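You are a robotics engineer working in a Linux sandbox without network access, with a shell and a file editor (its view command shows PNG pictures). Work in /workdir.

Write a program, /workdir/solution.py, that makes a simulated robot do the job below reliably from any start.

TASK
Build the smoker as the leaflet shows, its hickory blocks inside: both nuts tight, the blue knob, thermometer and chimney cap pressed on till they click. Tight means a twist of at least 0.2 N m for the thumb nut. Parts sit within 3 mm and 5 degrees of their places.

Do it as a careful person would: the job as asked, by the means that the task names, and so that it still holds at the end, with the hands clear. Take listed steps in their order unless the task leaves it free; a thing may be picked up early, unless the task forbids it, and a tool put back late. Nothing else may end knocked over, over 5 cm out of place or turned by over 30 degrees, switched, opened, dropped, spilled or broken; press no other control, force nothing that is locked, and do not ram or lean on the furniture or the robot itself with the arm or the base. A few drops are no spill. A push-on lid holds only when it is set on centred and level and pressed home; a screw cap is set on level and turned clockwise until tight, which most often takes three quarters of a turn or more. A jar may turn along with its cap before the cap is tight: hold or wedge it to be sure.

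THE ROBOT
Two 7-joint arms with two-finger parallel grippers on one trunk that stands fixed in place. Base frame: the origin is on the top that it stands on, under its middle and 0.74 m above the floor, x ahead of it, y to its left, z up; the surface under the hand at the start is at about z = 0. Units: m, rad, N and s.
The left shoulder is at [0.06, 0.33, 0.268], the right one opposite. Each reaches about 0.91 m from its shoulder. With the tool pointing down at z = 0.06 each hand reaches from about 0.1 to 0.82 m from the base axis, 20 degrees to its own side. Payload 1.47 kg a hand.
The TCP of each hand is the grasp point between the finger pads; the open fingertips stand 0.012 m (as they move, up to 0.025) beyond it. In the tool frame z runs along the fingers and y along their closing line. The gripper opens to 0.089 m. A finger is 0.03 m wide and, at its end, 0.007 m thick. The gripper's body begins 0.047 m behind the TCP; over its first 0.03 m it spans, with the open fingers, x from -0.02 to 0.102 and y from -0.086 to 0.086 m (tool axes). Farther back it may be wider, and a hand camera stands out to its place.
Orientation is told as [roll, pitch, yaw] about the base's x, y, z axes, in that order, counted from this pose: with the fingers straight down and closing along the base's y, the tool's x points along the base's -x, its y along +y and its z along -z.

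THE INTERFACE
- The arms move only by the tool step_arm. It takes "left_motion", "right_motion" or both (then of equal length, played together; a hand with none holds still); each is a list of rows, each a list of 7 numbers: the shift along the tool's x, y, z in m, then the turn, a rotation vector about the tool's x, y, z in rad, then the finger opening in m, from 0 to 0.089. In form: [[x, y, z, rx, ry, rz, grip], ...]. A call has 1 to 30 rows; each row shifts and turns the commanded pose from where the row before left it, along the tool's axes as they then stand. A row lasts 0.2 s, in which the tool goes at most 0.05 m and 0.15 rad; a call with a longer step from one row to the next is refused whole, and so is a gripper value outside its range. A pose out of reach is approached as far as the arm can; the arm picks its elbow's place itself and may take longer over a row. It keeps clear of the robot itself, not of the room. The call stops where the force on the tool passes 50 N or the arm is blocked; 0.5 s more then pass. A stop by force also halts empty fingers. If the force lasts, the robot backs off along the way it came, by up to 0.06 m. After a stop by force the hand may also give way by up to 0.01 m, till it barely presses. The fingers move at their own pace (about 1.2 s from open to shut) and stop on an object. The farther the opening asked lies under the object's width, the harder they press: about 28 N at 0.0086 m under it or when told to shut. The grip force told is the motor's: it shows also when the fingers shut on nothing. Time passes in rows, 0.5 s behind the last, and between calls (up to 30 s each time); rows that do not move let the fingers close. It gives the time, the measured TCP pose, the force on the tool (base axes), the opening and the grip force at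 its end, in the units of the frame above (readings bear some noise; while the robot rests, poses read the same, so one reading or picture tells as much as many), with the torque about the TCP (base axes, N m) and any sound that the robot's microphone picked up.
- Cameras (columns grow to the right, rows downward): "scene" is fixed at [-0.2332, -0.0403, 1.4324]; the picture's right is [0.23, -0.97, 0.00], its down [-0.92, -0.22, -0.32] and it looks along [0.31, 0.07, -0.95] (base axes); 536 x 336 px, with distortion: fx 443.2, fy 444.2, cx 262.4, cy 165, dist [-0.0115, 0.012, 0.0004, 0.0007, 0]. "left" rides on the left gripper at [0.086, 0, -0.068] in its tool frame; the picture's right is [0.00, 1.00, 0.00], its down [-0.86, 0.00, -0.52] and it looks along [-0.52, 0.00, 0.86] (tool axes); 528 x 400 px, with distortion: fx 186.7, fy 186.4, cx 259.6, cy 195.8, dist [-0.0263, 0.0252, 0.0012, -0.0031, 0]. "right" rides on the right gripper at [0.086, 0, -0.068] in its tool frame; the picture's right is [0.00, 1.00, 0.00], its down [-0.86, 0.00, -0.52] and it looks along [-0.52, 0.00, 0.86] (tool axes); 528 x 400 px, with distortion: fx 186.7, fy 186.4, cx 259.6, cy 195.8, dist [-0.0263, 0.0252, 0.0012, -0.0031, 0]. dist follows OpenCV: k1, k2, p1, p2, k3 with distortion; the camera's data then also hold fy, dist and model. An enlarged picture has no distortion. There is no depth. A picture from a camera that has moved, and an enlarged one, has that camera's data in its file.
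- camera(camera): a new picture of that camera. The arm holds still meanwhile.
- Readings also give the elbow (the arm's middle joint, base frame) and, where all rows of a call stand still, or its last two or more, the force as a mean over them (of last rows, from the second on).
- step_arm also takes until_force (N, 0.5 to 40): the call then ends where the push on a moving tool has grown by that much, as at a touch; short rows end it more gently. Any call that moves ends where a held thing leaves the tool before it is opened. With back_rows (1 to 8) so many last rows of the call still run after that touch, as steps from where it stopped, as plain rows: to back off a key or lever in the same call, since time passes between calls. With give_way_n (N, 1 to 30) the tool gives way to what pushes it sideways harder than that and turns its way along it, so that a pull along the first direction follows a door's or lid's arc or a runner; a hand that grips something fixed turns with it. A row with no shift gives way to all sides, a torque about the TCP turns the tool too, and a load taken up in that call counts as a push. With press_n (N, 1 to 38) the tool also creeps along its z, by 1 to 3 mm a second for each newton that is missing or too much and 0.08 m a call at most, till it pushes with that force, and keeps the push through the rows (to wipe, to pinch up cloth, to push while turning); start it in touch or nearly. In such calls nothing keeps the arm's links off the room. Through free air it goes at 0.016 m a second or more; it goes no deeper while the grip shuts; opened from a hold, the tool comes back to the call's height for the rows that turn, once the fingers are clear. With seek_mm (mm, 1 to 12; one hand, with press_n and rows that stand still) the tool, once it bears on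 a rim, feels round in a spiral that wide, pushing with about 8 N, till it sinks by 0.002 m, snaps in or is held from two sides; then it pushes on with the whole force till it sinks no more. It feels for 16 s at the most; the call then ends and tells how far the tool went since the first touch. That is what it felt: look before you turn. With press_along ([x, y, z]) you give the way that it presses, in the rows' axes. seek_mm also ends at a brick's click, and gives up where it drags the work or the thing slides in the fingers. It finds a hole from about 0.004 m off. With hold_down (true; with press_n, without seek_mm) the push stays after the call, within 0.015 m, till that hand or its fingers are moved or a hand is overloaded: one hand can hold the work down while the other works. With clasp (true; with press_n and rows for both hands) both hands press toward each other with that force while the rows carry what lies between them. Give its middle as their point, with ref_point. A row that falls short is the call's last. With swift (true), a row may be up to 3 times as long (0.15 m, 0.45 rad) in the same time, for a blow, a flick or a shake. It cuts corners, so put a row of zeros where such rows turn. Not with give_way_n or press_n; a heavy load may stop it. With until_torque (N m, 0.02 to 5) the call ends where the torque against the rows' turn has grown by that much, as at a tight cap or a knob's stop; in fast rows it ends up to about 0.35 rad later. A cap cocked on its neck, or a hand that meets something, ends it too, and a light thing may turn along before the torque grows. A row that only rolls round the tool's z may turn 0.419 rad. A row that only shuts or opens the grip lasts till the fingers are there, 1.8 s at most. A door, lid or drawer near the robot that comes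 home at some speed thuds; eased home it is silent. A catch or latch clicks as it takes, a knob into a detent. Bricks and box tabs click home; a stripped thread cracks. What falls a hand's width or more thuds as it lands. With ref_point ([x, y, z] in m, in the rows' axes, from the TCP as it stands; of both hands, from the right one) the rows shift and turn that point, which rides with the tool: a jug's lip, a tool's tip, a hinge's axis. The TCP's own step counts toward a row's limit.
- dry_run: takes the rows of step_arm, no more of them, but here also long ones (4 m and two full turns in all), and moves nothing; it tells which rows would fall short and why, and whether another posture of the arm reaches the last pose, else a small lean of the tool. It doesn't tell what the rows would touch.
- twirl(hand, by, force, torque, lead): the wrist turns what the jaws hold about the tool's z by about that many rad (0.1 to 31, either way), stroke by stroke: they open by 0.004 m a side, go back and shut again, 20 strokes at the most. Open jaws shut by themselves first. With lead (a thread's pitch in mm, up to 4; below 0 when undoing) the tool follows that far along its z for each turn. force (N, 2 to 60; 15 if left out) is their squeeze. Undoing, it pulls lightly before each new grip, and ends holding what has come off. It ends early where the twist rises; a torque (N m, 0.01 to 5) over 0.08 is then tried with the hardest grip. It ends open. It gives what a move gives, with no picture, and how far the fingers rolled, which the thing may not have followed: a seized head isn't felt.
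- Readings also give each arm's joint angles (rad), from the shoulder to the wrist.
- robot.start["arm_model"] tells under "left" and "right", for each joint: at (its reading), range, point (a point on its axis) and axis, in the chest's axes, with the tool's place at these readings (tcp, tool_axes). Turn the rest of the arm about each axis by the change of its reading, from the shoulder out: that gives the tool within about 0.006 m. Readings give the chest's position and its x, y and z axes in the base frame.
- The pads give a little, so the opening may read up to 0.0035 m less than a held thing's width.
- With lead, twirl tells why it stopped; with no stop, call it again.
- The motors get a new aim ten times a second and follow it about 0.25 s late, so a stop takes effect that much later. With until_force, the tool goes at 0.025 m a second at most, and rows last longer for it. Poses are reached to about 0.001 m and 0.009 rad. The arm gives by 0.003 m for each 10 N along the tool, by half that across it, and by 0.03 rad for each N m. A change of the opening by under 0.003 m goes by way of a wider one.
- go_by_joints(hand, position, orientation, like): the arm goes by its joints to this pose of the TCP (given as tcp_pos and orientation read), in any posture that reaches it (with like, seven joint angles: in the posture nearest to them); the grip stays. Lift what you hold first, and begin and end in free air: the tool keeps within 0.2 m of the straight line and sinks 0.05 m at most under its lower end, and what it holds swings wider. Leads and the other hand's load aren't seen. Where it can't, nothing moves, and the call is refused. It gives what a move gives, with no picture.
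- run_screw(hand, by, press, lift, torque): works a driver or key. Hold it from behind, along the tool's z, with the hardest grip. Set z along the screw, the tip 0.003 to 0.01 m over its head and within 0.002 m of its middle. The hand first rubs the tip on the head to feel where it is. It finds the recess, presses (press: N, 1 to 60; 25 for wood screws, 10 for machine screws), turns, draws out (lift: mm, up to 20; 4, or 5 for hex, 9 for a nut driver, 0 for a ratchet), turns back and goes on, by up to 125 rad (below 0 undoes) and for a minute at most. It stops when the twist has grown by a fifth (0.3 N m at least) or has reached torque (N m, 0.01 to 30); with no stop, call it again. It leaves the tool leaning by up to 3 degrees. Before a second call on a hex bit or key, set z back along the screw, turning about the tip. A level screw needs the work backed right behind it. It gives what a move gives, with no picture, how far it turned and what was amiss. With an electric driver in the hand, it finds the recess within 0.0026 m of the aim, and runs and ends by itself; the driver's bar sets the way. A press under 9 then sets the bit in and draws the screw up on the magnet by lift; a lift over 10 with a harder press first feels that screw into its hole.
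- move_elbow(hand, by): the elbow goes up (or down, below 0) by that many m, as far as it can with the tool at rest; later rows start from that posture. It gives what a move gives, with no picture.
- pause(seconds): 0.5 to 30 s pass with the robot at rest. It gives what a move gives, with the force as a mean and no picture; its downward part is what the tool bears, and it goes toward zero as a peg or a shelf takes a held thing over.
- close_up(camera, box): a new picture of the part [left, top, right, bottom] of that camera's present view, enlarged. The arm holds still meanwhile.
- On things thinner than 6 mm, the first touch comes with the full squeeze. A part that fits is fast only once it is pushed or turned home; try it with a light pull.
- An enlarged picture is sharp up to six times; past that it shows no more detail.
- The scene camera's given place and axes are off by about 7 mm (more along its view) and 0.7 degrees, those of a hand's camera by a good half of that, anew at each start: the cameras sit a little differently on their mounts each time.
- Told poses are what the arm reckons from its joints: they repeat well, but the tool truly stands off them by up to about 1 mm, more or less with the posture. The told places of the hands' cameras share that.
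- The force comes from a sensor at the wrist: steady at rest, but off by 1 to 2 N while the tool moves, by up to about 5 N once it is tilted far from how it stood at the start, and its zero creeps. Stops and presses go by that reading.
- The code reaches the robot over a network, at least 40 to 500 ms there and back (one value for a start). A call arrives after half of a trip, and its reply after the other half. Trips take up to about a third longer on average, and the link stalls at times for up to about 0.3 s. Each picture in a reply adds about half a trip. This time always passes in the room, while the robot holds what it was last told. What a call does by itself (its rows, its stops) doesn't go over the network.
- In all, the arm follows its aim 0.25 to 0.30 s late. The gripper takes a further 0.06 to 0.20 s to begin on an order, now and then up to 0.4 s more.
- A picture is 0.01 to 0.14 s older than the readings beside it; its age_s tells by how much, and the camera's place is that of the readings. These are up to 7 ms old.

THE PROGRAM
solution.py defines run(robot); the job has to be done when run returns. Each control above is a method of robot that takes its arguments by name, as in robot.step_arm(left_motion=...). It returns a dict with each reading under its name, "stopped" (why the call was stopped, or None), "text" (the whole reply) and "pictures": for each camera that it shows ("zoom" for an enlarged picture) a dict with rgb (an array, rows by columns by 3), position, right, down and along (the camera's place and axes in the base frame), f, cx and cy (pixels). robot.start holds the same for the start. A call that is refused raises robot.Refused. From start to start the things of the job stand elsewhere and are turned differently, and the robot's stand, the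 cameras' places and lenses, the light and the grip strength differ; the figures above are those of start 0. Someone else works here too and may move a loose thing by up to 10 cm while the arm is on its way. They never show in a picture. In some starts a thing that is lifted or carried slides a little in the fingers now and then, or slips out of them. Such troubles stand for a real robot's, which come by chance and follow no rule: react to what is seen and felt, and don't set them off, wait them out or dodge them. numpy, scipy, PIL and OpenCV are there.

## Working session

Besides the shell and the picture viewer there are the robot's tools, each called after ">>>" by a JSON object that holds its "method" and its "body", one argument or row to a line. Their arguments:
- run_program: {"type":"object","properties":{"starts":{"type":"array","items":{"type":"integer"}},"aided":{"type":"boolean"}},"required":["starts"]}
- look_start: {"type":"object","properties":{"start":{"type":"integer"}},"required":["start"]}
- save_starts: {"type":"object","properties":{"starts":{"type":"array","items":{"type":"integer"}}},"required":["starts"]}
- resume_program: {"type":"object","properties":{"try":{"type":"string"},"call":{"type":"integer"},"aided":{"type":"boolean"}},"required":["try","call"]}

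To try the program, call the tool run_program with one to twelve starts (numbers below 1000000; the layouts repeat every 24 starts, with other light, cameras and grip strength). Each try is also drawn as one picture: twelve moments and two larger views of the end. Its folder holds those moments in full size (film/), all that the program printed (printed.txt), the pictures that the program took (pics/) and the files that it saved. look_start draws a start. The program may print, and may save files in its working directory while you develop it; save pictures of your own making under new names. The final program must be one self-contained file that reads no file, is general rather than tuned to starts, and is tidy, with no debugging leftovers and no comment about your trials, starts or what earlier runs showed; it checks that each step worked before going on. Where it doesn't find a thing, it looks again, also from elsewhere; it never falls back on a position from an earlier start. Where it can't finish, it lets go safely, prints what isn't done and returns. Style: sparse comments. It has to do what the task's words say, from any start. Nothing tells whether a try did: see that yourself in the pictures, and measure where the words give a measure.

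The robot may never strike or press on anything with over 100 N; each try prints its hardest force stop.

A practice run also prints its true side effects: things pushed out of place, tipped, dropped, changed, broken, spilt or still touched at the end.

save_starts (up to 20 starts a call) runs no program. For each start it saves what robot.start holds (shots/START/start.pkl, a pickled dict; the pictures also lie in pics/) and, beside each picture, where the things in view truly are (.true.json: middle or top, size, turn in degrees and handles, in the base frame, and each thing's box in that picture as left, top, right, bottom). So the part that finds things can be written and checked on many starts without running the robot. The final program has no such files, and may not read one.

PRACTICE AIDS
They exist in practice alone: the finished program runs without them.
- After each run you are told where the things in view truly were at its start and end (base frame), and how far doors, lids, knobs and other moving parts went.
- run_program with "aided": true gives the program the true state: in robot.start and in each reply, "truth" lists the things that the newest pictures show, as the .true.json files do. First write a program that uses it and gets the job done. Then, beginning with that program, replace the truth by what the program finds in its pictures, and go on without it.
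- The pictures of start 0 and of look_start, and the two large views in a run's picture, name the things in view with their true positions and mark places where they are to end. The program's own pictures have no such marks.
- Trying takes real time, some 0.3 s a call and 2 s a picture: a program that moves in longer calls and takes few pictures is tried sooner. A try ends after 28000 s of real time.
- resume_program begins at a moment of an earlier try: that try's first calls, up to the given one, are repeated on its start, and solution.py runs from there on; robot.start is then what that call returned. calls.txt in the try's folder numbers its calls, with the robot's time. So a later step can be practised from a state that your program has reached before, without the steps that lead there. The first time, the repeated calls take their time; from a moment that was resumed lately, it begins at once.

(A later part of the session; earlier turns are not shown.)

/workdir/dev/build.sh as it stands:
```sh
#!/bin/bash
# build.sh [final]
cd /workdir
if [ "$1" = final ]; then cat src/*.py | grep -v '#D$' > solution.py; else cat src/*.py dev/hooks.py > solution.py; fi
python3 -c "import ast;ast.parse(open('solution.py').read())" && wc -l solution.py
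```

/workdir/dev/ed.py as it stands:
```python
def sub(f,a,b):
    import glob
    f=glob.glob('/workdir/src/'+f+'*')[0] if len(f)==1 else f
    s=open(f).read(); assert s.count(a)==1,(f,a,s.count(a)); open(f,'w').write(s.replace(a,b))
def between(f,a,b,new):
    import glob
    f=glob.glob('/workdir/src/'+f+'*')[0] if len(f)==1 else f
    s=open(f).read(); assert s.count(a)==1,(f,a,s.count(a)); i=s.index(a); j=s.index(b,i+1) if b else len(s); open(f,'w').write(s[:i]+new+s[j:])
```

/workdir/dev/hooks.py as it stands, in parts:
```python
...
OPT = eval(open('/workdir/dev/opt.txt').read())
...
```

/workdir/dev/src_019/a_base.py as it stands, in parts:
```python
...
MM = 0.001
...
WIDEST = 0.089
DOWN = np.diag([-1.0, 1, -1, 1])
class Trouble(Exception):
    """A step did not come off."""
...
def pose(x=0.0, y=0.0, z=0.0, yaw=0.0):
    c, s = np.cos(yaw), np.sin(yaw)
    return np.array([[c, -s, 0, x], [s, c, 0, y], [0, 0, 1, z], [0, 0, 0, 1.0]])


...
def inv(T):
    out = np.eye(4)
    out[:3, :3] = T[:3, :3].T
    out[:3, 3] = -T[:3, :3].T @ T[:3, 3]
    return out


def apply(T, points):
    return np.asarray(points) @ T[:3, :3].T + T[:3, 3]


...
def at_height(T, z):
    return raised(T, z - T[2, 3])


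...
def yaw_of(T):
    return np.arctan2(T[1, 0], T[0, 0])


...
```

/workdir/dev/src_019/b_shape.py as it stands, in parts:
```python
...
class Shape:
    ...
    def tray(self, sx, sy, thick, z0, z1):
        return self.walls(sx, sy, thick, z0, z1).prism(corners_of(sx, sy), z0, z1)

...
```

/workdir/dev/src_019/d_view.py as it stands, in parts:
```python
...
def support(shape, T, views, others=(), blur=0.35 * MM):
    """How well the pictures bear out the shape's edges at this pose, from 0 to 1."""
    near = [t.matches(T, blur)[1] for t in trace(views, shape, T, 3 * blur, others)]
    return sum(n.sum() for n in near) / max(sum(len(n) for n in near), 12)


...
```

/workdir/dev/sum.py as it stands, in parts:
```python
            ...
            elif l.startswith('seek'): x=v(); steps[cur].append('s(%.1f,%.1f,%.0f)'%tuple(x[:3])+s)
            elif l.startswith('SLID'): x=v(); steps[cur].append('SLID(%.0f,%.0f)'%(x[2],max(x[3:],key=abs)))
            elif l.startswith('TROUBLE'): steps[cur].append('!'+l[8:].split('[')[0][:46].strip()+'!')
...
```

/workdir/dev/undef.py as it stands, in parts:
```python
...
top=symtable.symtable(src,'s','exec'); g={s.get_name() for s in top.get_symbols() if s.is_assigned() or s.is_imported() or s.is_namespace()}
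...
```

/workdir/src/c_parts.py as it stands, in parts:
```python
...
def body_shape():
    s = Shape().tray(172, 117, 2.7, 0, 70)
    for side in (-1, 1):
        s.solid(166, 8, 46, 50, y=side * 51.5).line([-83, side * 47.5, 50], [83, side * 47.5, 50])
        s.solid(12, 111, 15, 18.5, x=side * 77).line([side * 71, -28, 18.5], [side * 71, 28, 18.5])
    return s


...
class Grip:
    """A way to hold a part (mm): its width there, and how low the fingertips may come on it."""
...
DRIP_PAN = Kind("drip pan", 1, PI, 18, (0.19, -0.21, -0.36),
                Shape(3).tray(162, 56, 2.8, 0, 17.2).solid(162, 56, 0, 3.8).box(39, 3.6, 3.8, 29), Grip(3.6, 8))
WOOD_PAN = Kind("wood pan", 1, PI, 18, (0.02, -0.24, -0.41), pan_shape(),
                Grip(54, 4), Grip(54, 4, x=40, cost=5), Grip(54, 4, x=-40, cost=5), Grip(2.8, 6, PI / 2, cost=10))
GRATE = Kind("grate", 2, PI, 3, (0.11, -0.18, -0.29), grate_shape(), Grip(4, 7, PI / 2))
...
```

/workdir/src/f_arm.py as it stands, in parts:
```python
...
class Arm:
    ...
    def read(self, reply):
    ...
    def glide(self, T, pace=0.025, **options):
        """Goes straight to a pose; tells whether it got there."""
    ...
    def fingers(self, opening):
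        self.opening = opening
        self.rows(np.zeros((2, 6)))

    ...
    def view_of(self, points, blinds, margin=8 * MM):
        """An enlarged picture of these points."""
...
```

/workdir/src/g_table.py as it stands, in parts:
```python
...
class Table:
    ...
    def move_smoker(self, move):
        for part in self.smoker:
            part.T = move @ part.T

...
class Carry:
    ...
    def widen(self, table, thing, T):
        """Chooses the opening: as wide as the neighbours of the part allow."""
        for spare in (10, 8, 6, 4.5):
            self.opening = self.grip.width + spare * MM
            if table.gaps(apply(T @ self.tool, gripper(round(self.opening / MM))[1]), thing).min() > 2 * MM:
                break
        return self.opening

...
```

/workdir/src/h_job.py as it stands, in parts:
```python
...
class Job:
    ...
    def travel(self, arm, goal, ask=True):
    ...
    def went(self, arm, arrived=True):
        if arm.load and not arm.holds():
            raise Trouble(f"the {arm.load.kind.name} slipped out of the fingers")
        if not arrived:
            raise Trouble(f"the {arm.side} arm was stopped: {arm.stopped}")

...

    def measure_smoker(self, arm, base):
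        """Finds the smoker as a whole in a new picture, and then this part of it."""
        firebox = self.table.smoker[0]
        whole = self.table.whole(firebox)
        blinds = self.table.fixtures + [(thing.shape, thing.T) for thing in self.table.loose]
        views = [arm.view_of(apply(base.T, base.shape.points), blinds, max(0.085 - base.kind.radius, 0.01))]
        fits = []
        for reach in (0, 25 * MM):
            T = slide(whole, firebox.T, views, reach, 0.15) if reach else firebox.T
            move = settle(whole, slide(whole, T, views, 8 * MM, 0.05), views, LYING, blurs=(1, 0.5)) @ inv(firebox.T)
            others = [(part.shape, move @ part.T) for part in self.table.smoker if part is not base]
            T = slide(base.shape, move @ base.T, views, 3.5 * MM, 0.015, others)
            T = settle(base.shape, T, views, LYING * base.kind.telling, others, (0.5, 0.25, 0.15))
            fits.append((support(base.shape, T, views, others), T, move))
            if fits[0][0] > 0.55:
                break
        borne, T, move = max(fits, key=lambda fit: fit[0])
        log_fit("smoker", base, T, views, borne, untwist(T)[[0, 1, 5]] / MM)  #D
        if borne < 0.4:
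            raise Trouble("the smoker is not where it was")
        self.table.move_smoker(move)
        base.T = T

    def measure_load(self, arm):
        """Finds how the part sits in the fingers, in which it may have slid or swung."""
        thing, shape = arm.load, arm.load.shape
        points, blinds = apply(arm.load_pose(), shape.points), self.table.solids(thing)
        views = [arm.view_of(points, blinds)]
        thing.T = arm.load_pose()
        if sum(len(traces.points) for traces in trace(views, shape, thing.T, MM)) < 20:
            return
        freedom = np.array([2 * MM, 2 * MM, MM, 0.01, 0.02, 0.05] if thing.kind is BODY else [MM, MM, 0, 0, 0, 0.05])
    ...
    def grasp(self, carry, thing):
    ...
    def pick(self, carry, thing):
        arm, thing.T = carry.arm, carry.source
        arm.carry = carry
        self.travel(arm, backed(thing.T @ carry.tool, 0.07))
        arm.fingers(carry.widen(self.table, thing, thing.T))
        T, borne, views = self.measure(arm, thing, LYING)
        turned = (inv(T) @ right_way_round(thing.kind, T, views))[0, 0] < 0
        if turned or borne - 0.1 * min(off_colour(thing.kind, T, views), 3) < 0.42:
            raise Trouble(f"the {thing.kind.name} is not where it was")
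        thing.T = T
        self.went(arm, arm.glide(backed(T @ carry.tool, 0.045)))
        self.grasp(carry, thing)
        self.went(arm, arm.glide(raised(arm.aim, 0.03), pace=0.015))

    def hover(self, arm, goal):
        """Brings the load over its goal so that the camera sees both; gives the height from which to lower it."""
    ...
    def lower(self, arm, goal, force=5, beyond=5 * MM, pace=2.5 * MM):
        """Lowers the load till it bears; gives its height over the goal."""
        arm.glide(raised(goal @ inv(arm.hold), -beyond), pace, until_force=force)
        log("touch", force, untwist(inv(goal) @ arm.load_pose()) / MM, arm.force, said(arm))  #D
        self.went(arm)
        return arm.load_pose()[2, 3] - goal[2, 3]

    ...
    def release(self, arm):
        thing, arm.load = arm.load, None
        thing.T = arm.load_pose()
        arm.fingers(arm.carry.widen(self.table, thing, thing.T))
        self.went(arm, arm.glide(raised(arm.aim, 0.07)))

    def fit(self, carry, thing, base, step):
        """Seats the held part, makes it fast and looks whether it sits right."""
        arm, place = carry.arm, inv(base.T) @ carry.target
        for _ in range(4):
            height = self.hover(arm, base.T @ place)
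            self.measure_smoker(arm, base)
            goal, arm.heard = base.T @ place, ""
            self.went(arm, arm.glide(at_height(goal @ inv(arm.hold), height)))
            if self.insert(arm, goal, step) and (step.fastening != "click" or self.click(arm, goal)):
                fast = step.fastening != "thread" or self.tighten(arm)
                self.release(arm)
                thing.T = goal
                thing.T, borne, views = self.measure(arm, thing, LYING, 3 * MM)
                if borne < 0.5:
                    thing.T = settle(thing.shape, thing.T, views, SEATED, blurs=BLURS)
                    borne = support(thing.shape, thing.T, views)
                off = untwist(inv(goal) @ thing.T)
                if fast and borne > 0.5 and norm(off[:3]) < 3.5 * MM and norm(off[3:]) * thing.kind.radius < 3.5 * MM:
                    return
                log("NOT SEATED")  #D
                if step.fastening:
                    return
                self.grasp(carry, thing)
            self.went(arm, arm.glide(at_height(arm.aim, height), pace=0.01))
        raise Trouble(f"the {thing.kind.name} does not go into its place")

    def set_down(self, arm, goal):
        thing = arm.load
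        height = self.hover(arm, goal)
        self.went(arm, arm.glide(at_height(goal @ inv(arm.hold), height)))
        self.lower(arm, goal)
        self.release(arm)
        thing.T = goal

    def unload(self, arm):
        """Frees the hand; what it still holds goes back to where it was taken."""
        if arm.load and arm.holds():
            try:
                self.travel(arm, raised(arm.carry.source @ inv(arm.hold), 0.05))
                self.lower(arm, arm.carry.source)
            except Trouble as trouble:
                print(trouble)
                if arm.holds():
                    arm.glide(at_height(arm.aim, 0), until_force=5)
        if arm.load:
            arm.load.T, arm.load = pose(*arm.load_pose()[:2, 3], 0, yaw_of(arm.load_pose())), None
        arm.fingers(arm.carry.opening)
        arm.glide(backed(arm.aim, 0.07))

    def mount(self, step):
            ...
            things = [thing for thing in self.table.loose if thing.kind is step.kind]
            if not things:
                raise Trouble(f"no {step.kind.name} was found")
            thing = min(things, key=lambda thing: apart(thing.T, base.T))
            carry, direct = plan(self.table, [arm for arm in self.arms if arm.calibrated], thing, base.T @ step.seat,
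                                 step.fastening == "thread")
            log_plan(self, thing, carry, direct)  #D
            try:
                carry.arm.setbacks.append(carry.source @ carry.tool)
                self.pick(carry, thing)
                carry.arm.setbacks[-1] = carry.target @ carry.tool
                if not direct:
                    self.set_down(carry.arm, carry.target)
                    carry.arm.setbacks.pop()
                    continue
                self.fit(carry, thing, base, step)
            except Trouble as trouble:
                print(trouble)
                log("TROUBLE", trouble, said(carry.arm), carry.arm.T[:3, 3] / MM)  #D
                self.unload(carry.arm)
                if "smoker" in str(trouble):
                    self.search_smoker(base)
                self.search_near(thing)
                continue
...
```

View /tmp/o.png

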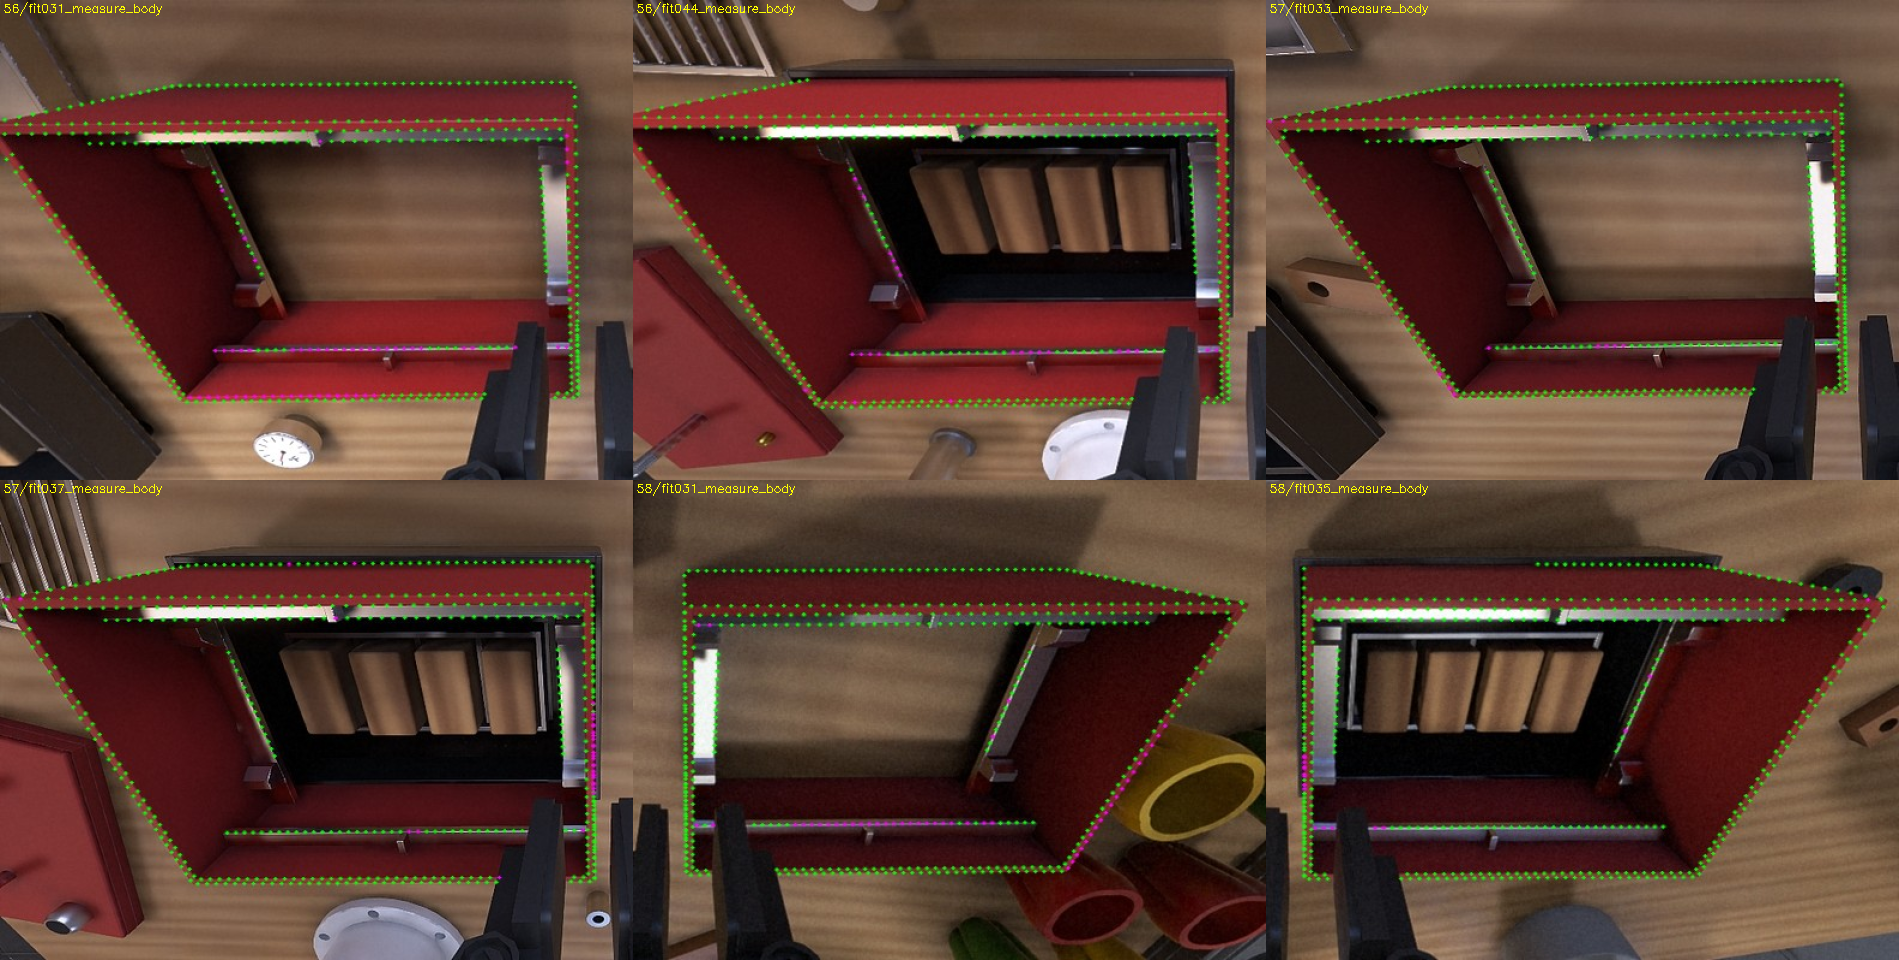

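```bash
cd /workdir && cat > /tmp/e.py <<'E'
exec(open('dev/ed.py').read())
sub('c',"Grip(54, 4), Grip(54, 4, x=40, cost=5), Grip(54, 4, x=-40, cost=5)","Grip(54, 8), Grip(54, 8, x=40, cost=5), Grip(54, 8, x=-40, cost=5)")
sub('c',"tray(162, 56, 2.8, 0, 17.2)","tray(162, 56, 2.8, 0, 18)")
sub('c',"tray(172, 117, 2.7, 0, 70)","tray(172, 116.8, 2.9, 0, 70)")
sub('h','''    def measure_smoker(self, arm, base):
        """Finds the smoker as a whole in a new picture, and then this part of it."""''','''    def measure_smoker(self, arm, base, earlier=()):
        """Finds the smoker as a whole, and then this part of it, in a new picture and in earlier ones that agree."""''')
sub('h',"""        views = [arm.view_of(apply(base.T, base.shape.points), blinds, max(0.085 - base.kind.radius, 0.01))]
        fits = []
        for reach in (0, 25 * MM):
""","""        view = arm.view_of(apply(base.T, base.shape.points), blinds, max(0.085 - base.kind.radius, 0.01))
        fits = []
        for views, reach in (([*earlier, view], 0), ([view], 25 * MM)):
""")
sub('h',"fits.append((support(base.shape, T, views, others), T, move))","fits.append((support(base.shape, T, [view], others) - 2 * reach, T, move))")
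sub('h',"""        if borne < 0.4:
            raise Trouble("the smoker is not where it was")
        self.table.move_smoker(move)
        base.T = T
""","""        if borne < 0.4:
            raise Trouble("the smoker is not where it was")
        self.table.move_smoker(move)
        base.T = T
        return view

    def inspect(self, carry, base):
        \"\"\"Looks at the smoker with the empty hand, for a large part will hide much of it.\"\"\"
        above = pose(*base.T[:2, 3], base.T[2, 3] + base.shape.top() + 0.11, yaw_of(carry.target @ carry.tool @ DOWN))
        self.travel(carry.arm, above @ pose(0.025) @ DOWN)
        carry.arm.fingers(WIDEST)
        return self.measure_smoker(carry.arm, base)
""")
sub('h',"""    def fit(self, carry, thing, base, step):""","""    def fit(self, carry, thing, base, step):""")
sub('h','''        """Seats the held part, makes it fast and looks whether it sits right."""
        arm, place = carry.arm, inv(base.T) @ carry.target
        for _ in range(4):
            height = self.hover(arm, base.T @ place)
            self.measure_smoker(arm, base)
''','''        """Takes the part, seats it, makes it fast and looks whether it sits right."""
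        arm, place = carry.arm, inv(base.T) @ carry.target
        earlier = [self.inspect(carry, base)] if thing.kind.large else []
        self.pick(carry, thing)
        arm.setbacks.append(carry.target @ carry.tool)
        for attempt in range(4):
            height = self.hover(arm, base.T @ place)
            self.measure_smoker(arm, base, earlier if attempt < 2 else [])
            if attempt == 0: base.T = base.T @ pose(*OPT.get('off', (0, 0)))  #D
''')
sub('h',"""                carry.arm.setbacks.append(carry.source @ carry.tool)
                self.pick(carry, thing)
                carry.arm.setbacks[-1] = carry.target @ carry.tool
                if not direct:
                    self.set_down(carry.arm, carry.target)
                    carry.arm.setbacks.pop()
                    continue
""","""                if not direct:
                    self.relay(carry, thing)
                    continue
""")
between('h','    def set_down','    def unload','''    def relay(self, carry, thing):
        arm, goal = carry.arm, carry.target
        self.pick(carry, thing)
        height = self.hover(arm, goal)
        self.went(arm, arm.glide(at_height(goal @ inv(arm.hold), height)))
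        self.lower(arm, goal)
        self.release(arm)
        thing.T = goal

''')
sub('h',"""        arm.fingers(carry.widen(self.table, thing, thing.T))
        T, borne""","""        arm.setbacks.append(arm.aim)
        arm.fingers(carry.widen(self.table, thing, thing.T))
        T, borne""")
sub('h',"""        self.grasp(carry, thing)
        self.went(arm, arm.glide(raised""","""        self.grasp(carry, thing)
        arm.setbacks.pop()
        self.went(arm, arm.glide(raised""")
sub('dev/sum.py',"            elif l.startswith('SLID')","            elif l.startswith('slide?'): steps[cur].append('?')\n            elif l.startswith('SLID')")
E
python3 /tmp/e.py && dev/build.sh && python3 dev/undef.py; echo "{'state':'/workdir/runs/019_start57/state06.pkl','stop':11,'off':(0.002,0.002)}" > dev/opt.txt; grep -a 'STEP 6' runs/019_start57/log.txt
```

```text
1563 solution.py
unused set()
attrs never read {'__getattr__'}
attrs never set {'CELL', 'LOW', 'HIGH'}
long lines [573, 1049]
[183 285 436] STEP 6
```

```bash
cd /workdir; wc -l src/*.py dev/hooks.py; cat dev/opt.txt; cat src/a_base.py src/b_shape.py src/c_parts.py
```

```text
   81 src/a_base.py
  136 src/b_shape.py
  129 src/c_parts.py
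  158 src/d_view.py
  140 src/e_find.py
  198 src/f_arm.py
  165 src/g_table.py
  484 src/h_job.py
   72 dev/hooks.py
 1563 total
{'state':'/workdir/runs/019_start57/state06.pkl','stop':11,'off':(0.002,0.002)}
"""Builds the tabletop smoker of the leaflet with two arms and their hand cameras."""
from copy import copy
from functools import lru_cache

import cv2
import numpy as np
from scipy import fft, ndimage
from scipy.optimize import least_squares
from scipy.spatial.transform import Rotation

MM = 0.001
PI = np.pi
PIXEL_SHIFT = 0.5
WIDEST = 0.089
DOWN = np.diag([-1.0, 1, -1, 1])


class Trouble(Exception):
    """A step did not come off."""


# ---------------------------------------------------------------- poses

def pose(x=0.0, y=0.0, z=0.0, yaw=0.0):
    c, s = np.cos(yaw), np.sin(yaw)
    return np.array([[c, -s, 0, x], [s, c, 0, y], [0, 0, 1, z], [0, 0, 0, 1.0]])


def twist(v):
    """The pose of a shift v[:3] and a rotation vector v[3:6]."""
    T = pose(*v[:3])
    T[:3, :3] = cv2.Rodrigues(np.array(v[3:6], float))[0]
    return T


def untwist(T):
    return np.r_[T[:3, 3], Rotation.from_matrix(T[:3, :3]).as_rotvec()]


def inv(T):
    out = np.eye(4)
    out[:3, :3] = T[:3, :3].T
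    out[:3, 3] = -T[:3, :3].T @ T[:3, 3]
    return out


def apply(T, points):
    return np.asarray(points) @ T[:3, :3].T + T[:3, 3]


def raised(T, dz):
    return pose(z=dz) @ T


def at_height(T, z):
    return raised(T, z - T[2, 3])


def backed(T, distance):
    return T @ pose(z=-distance)


def yaw_of(T):
    return np.arctan2(T[1, 0], T[0, 0])


def tilt_of(T):
    return np.arccos(np.clip(T[2, 2], -1, 1))


def wrap(angle, period=2 * PI):
    return (angle + period / 2) % period - period / 2


def norm(v):
    return np.linalg.norm(v, axis=-1)


def apart(A, B):
    return norm(A[:2, 3] - B[:2, 3])


# ---------------------------------------------------------------- shapes

class Shape:
    """Solids and their edges in a part's own frame; built in mm, kept in m."""

    def __init__(self, spacing=4.0):
        self.spacing = spacing
        self.boxes = np.zeros((0, 2, 3))
        self.drums = np.zeros((0, 5))
        self.points = np.zeros((0, 3))
        self.tangents = np.zeros((0, 3))

    def _edge(self, points, tangents):
        self.points = np.vstack([self.points, points * MM])
        self.tangents = np.vstack([self.tangents, np.broadcast_to(tangents, points.shape)])
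        return self

    def line(self, a, b):
        a, b = np.array(a, float), np.array(b, float)
        n = max(1, round(norm(b - a) / self.spacing))
        return self._edge(a + np.outer((np.arange(n) + 0.5) / n, b - a), (b - a) / norm(b - a))

    def outline(self, corners, z):
        for a, b in zip(corners, np.roll(corners, 1, axis=0)):
            self.line([*a, z], [*b, z])
        return self

    def rect(self, sx, sy, z, x=0, y=0):
        return self.outline(corners_of(sx, sy) + [x, y], z)

    def ring(self, d, z, x=0, y=0):
        a = np.linspace(0, 2 * PI, max(16, round(PI * d / self.spacing)), endpoint=False)
        c, s = np.cos(a), np.sin(a)
        return self._edge(np.c_[x + d / 2 * c, y + d / 2 * s, z + 0 * a], np.c_[-s, c, 0 * a])

    def prism(self, corners, z0, z1):
        for corner in corners:
            self.line([*corner, z0], [*corner, z1])
        return self.outline(corners, z0).outline(corners, z1)

    def solid(self, sx, sy, z0, z1, x=0, y=0):
        box = np.array([[[x - sx / 2, y - sy / 2, z0], [x + sx / 2, y + sy / 2, z1]]])
        self.boxes = np.vstack([self.boxes, box * MM])
        return self

    def box(self, sx, sy, z0, z1, x=0, y=0):
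        return self.solid(sx, sy, z0, z1, x, y).prism(corners_of(sx, sy) + [x, y], z0, z1)

    def walls(self, sx, sy, thick, z0, z1):
        for side in (-1, 1):
            self.solid(sx, thick, z0, z1, y=side * (sy - thick) / 2)
            self.solid(thick, sy, z0, z1, x=side * (sx - thick) / 2)
        return self.rect(sx - 2 * thick, sy - 2 * thick, z1)

    def tray(self, sx, sy, thick, z0, z1):
        return self.walls(sx, sy, thick, z0, z1).prism(corners_of(sx, sy), z0, z1)

    def barrel(self, d, z0, z1, x=0, y=0):
        self.drums = np.vstack([self.drums, np.array([x, y, d / 2, z0, z1]) * MM])
        return self

    def drum(self, d, z0, z1, x=0, y=0):
        return self.barrel(d, z0, z1, x, y).ring(d, z0, x, y).ring(d, z1, x, y)

    def add(self, other, shift):
        self.boxes = np.vstack([self.boxes, other.boxes + shift])
        self.drums = np.vstack([self.drums, other.drums + shift[[0, 1, 2, 2, 2]] * [1, 1, 0, 1, 1]])
        return self._edge((other.points + shift) / MM, other.tangents)

    def reach(self):
        return np.r_[norm(abs(self.boxes).max(1)[:, :2]), norm(self.drums[:, :2]) + self.drums[:, 2]].max()

    def top(self):
        return np.r_[self.boxes[:, 1, 2], self.drums[:, 4]].max()

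    def heights(self, xy):
        """The height of the topmost solid at each place, or -1."""
        inside = ((xy[:, None] >= self.boxes[:, 0, :2]) & (xy[:, None] <= self.boxes[:, 1, :2])).all(-1)
        within = norm(xy[:, None] - self.drums[:, :2]) <= self.drums[:, 2]
        return np.where(np.c_[inside, within], np.r_[self.boxes[:, 1, 2], self.drums[:, 4]], -1).max(1)

    def gaps(self, points):
        """Each point's distance from the solids and from all that lies under them; below 0 inside."""
        out = np.maximum(self.boxes[:, 0, :2] - points[:, None, :2], points[:, None, :2] - self.boxes[:, 1, :2])
        beside = np.c_[norm(np.maximum(out, 0)) + np.minimum(out.max(-1), 0),
                       norm(points[:, None, :2] - self.drums[:, :2]) - self.drums[:, 2]]
        above = points[:, 2:] - np.r_[self.boxes[:, 1, 2], self.drums[:, 4]]
        return (np.hypot(np.maximum(beside, 0), np.maximum(above, 0)) + np.minimum(np.maximum(beside, above), 0)).min(1)

    def skin(self):
        """Points spread over the faces of the boxes, and the edge points."""
        points = [self.points]
        for low, high in self.boxes:
            counts = np.clip((high - low) / (7 * MM), 1, 7).astype(int) + 1
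            grid = np.stack(np.meshgrid(*map(np.linspace, low, high, counts)), -1).reshape(-1, 3)
            points.append(grid[((grid == low) | (grid == high)).any(1)])
        return np.vstack(points)

    def edges_from(self, eye):
        """The edges that an eye sees, with the flanks of round solids."""
        points, tangents = [self.points], [self.tangents]
        for x, y, r, z0, z1 in self.drums:
            away = np.hypot(eye[0] - x, eye[1] - y)
            if away < 1.5 * r:
                continue
            n = max(2, round((z1 - z0) / MM / min(self.spacing, 2.5)))
            z = z0 + (z1 - z0) * (np.arange(n) + 0.5) / n
            for side in (-1, 1):
                a = np.arctan2(eye[1] - y, eye[0] - x) + side * np.arccos(r / away)
                points.append(np.c_[np.full(n, x + r * np.cos(a)), np.full(n, y + r * np.sin(a)), z])
                tangents.append(np.tile([0, 0, 1.0], (n, 1)))
        points, tangents = np.vstack(points), np.vstack(tangents)
        seen = ~self.hides(points, eye)
        return points[seen], tangents[seen]

    def hides(self, points, eye, skin=0.15 * MM):
        rays = eye - points + 1e-9
        hidden = np.zeros(len(points), bool)
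        for low, high in self.boxes:
            a, b = (low + skin - points) / rays, (high - skin - points) / rays
            hidden |= np.maximum(np.minimum(a, b).max(1), 0) < np.minimum(np.maximum(a, b).min(1), 1)
        flat = (rays[:, :2] ** 2).sum(1)
        for x, y, r, z0, z1 in self.drums:
            off = points[:, :2] - [x, y]
            mid = -(off * rays[:, :2]).sum(1) / flat
            half = np.sqrt(np.maximum(mid ** 2 - ((off ** 2).sum(1) - (r - skin) ** 2) / flat, 0))
            a, b = (z0 + skin - points[:, 2]) / rays[:, 2], (z1 - skin - points[:, 2]) / rays[:, 2]
            first = np.maximum(np.maximum(mid - half, np.minimum(a, b)), 0)
            hidden |= first < np.minimum(np.minimum(mid + half, np.maximum(a, b)), 1)
        return hidden


def corners_of(sx, sy):
    return np.array([[1, 1], [-1, 1], [-1, -1], [1, -1]]) * [sx / 2, sy / 2]



# ---------------------------------------------------------------- the kit

def firebox_shape():
    s = Shape().tray(179.6, 124.7, 2.7, 10, 47).walls(176, 122, 7, 10, 40).solid(176, 121, 0, 14.3)
    s.walls(134.6, 64.5, 3.5, 14, 20).rect(134.6, 64.5, 20)
    return s.box(40, 43, 10, 20.3, y=-84).barrel(8, 20, 30, y=-88).barrel(6, 30, 32.5, y=-88).ring(6, 32.5, y=-88)


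def pan_shape():
    s = Shape(3).tray(124, 54, 2.8, 0, 18).solid(124, 54, 0, 4)
    for x in (-30.3, 0, 30.3):
        s.solid(2.5, 50, 0, 14, x).line([x - 1.25, -24, 14], [x - 1.25, 24, 14])
        s.line([x + 1.25, -24, 14], [x + 1.25, 24, 14])
    return s


def body_shape():
    s = Shape().tray(172, 116.8, 2.9, 0, 70)
    for side in (-1, 1):
        s.solid(166, 8, 46, 50, y=side * 51.5).line([-83, side * 47.5, 50], [83, side * 47.5, 50])
        s.solid(12, 111, 15, 18.5, x=side * 77).line([side * 71, -28, 18.5], [side * 71, 28, 18.5])
    return s


def grate_shape():
    s = Shape(3).tray(80, 108, 4, 0, 4).box(4, 31, 4, 24)
    for x in np.arange(-2, 3) * 12.1:
        s.solid(3, 100, 0.5, 2, x).line([x - 1.6, -50, 2], [x - 1.6, 50, 2]).line([x + 1.6, -50, 2], [x + 1.6, 50, 2])
    return s


def lid_shape():
    s = Shape(3).box(180.3, 125.1, 0, 18)
    for x in (-35, 35):
        s.barrel(8, 18, 62, x).barrel(6, 62, 65, x).ring(8, 18, x).ring(6, 65, x)
    s.barrel(21, 18, 29, 64, 36).barrel(17, 29, 33.3, 64, 36).ring(21, 18, 64, 36).ring(14.8, 33.3, 64, 36)
    return s.barrel(8, 18, 25, -60, -36).barrel(6, 25, 27, -60, -36).ring(8, 18, -60, -36)


class Grip:
    """A way to hold a part (mm): its width there, and how low the fingertips may come on it."""

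    def __init__(self, width, floor, yaw=0.0, x=0, y=0, cost=0.0):
        self.width, self.cost = width * MM, cost
        self.T = pose(x * MM, y * MM, floor * MM, yaw)

    def tool(self, lean):
        """The tool's pose on the part, leaning about the closing line."""
        middle = 8 * MM
        tip = (middle - 15 * MM * abs(np.sin(lean))) / np.cos(lean)
        return self.T @ twist([0, 0, middle, 0, lean, 0]) @ DOWN @ pose(z=tip - tip_depth(self.width))


class Kind:
    """A kind of part.

    period: the turn that maps it onto itself, 0 if it is round; level: the height of its outline;
    colour: the tones of its top less those of the table.
    """

    def __init__(self, name, count, period, level, colour, shape, *grips):
        self.name, self.count, self.period, self.level = name, count, period, level * MM
        self.colour, self.shape, self.grips = np.array(colour), shape, grips
        self.radius = norm(shape.points[:, :2]).max()
        self.large = self.radius > 0.05
        self.turns = [pose(yaw=yaw) for yaw in np.arange(0, 2 * PI - 0.01, period or PI / 12)]
        grid = np.mgrid[-0.8:0.8:9j, -0.8:0.8:9j].reshape(2, -1).T * shape.points[:, :2].max(0)
        grid = np.vstack([grid, shape.boxes.mean(1)[:, :2]])
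        tops = shape.heights(grid)
        self.face = np.c_[grid, tops][tops > 0]
        self.telling = np.array([1, 1, 1, 1, 1, bool(period)])


FIREBOX = Kind("firebox", 1, 2 * PI, 47, (-0.52, -0.22, -0.34), firebox_shape())
BODY = Kind("body", 1, PI, 70, (-0.22, 0.48, -0.03), body_shape(),
            Grip(3, 28, PI / 2, x=84.5), Grip(3, 28, -PI / 2, x=84.5),
            Grip(3, 57.5, 0, y=57, cost=6), Grip(3, 57.5, PI, y=57, cost=6))
LID = Kind("lid", 1, 2 * PI, 18, (-0.38, 0.74, 0.06), lid_shape(), Grip(78, 22, PI / 2), Grip(78, 22, -PI / 2))
DRIP_PAN = Kind("drip pan", 1, PI, 18, (0.19, -0.21, -0.36),
                Shape(3).tray(162, 56, 2.8, 0, 18).solid(162, 56, 0, 3.8).box(39, 3.6, 3.8, 29), Grip(3.6, 8))
WOOD_PAN = Kind("wood pan", 1, PI, 18, (0.02, -0.24, -0.41), pan_shape(),
                Grip(54, 8), Grip(54, 8, x=40, cost=5), Grip(54, 8, x=-40, cost=5), Grip(2.8, 6, PI / 2, cost=10))
GRATE = Kind("grate", 2, PI, 3, (0.11, -0.18, -0.29), grate_shape(), Grip(4, 7, PI / 2))
BAR = Kind("bar", 1, PI, 12, (-0.2, 0.13, 0.08),
           Shape(2).box(95.8, 21.6, 0, 12).ring(9.7, 12, -35).ring(9.7, 12, 35), Grip(22, 2.5))
PIPE = Kind("pipe", 1, 0, 55, (-0.17, -0.14, -0.26),
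            Shape(2).drum(29, 4, 55).ring(22.4, 55).drum(36, 0, 4), Grip(29, 28))
THERMOMETER = Kind("thermometer", 1, 0, 20, (0.54, -0.23, -0.35),
                   Shape(2).drum(37.3, 9, 20.6).barrel(26, 0, 9).ring(26, 0), Grip(38, 6))
CAP = Kind("cap", 1, 0, 21, (-0.5, -0.25, -0.4),
           Shape(2).drum(42, 19.3, 21.3).drum(32, 7, 19.3).barrel(21, 2, 7).solid(8, 8, 21, 30), Grip(42, 10))
KNOB = Kind("knob", 1, 0, 20, (-0.17, -0.65, -1.05),
            Shape(2).barrel(25.6, 0, 18).barrel(22, 18, 19.7).ring(25.6, 0).ring(24.4, 19.6), Grip(26, 4))
NUT = Kind("nut", 2, 0, 15, (-0.54, -0.22, -0.39),
           Shape(2).drum(26.4, 4, 15).ring(8.6, 15).barrel(18, 0, 4), Grip(26.3, 3.5))
SPACER = Kind("spacer", 2, 0, 20, (0.11, -0.19, -0.33), Shape(2).drum(18, 0, 20.3).ring(9, 20.3), Grip(18, 4))
BLOCK = Kind("block", 4, PI, 27, (-0.02, 0.06, 0.06), Shape(2).box(24, 43.4, 1, 27),
             Grip(44, 16.5), Grip(24, 16.5, PI / 2))
KIT = [FIREBOX, BODY, LID, DRIP_PAN, WOOD_PAN, GRATE, BAR, PIPE, THERMOMETER, CAP, KNOB, NUT, SPACER, BLOCK]


class Step:
    """A step of the leaflet: a part, the part that it goes on, its seat there (mm) and how it is made fast.

    caught: a part that comes to rest lower than this over its seat has found its way in.
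    """

    def __init__(self, kind, base, x, y, z, fastening=None, caught=2.8):
        self.kind, self.base, self.seat = kind, base, pose(x * MM, y * MM, z * MM)
        self.fastening, self.caught = fastening, caught * MM


STEPS = [
    Step(KNOB, FIREBOX, 0, -88, 20, "click", 7.5),
    Step(WOOD_PAN, FIREBOX, 0, 0, 14),
    *(Step(BLOCK, WOOD_PAN, x, 0, 4) for x in (-45.4, -15.15, 15.15, 45.4)),
    Step(BODY, FIREBOX, 0, 0, 40),
    Step(DRIP_PAN, BODY, 0, 0, 18.5),
    *(Step(GRATE, BODY, x, 0, 50) for x in (-42.25, 42.25)),
    Step(LID, BODY, 0, 0, 63.5),
    *(Step(SPACER, LID, x, 0, 18) for x in (-35, 35)),
    Step(BAR, LID, 0, 0, 38),
    *(Step(NUT, LID, x, 0, 50, "thread", 10.5) for x in (-35, 35)),
    Step(THERMOMETER, LID, -60, -36, 18, "click", 6.2),
    Step(PIPE, LID, 64, 36, 18),
    Step(CAP, PIPE, 0, 0, 48, "click", 5.5),
]
```

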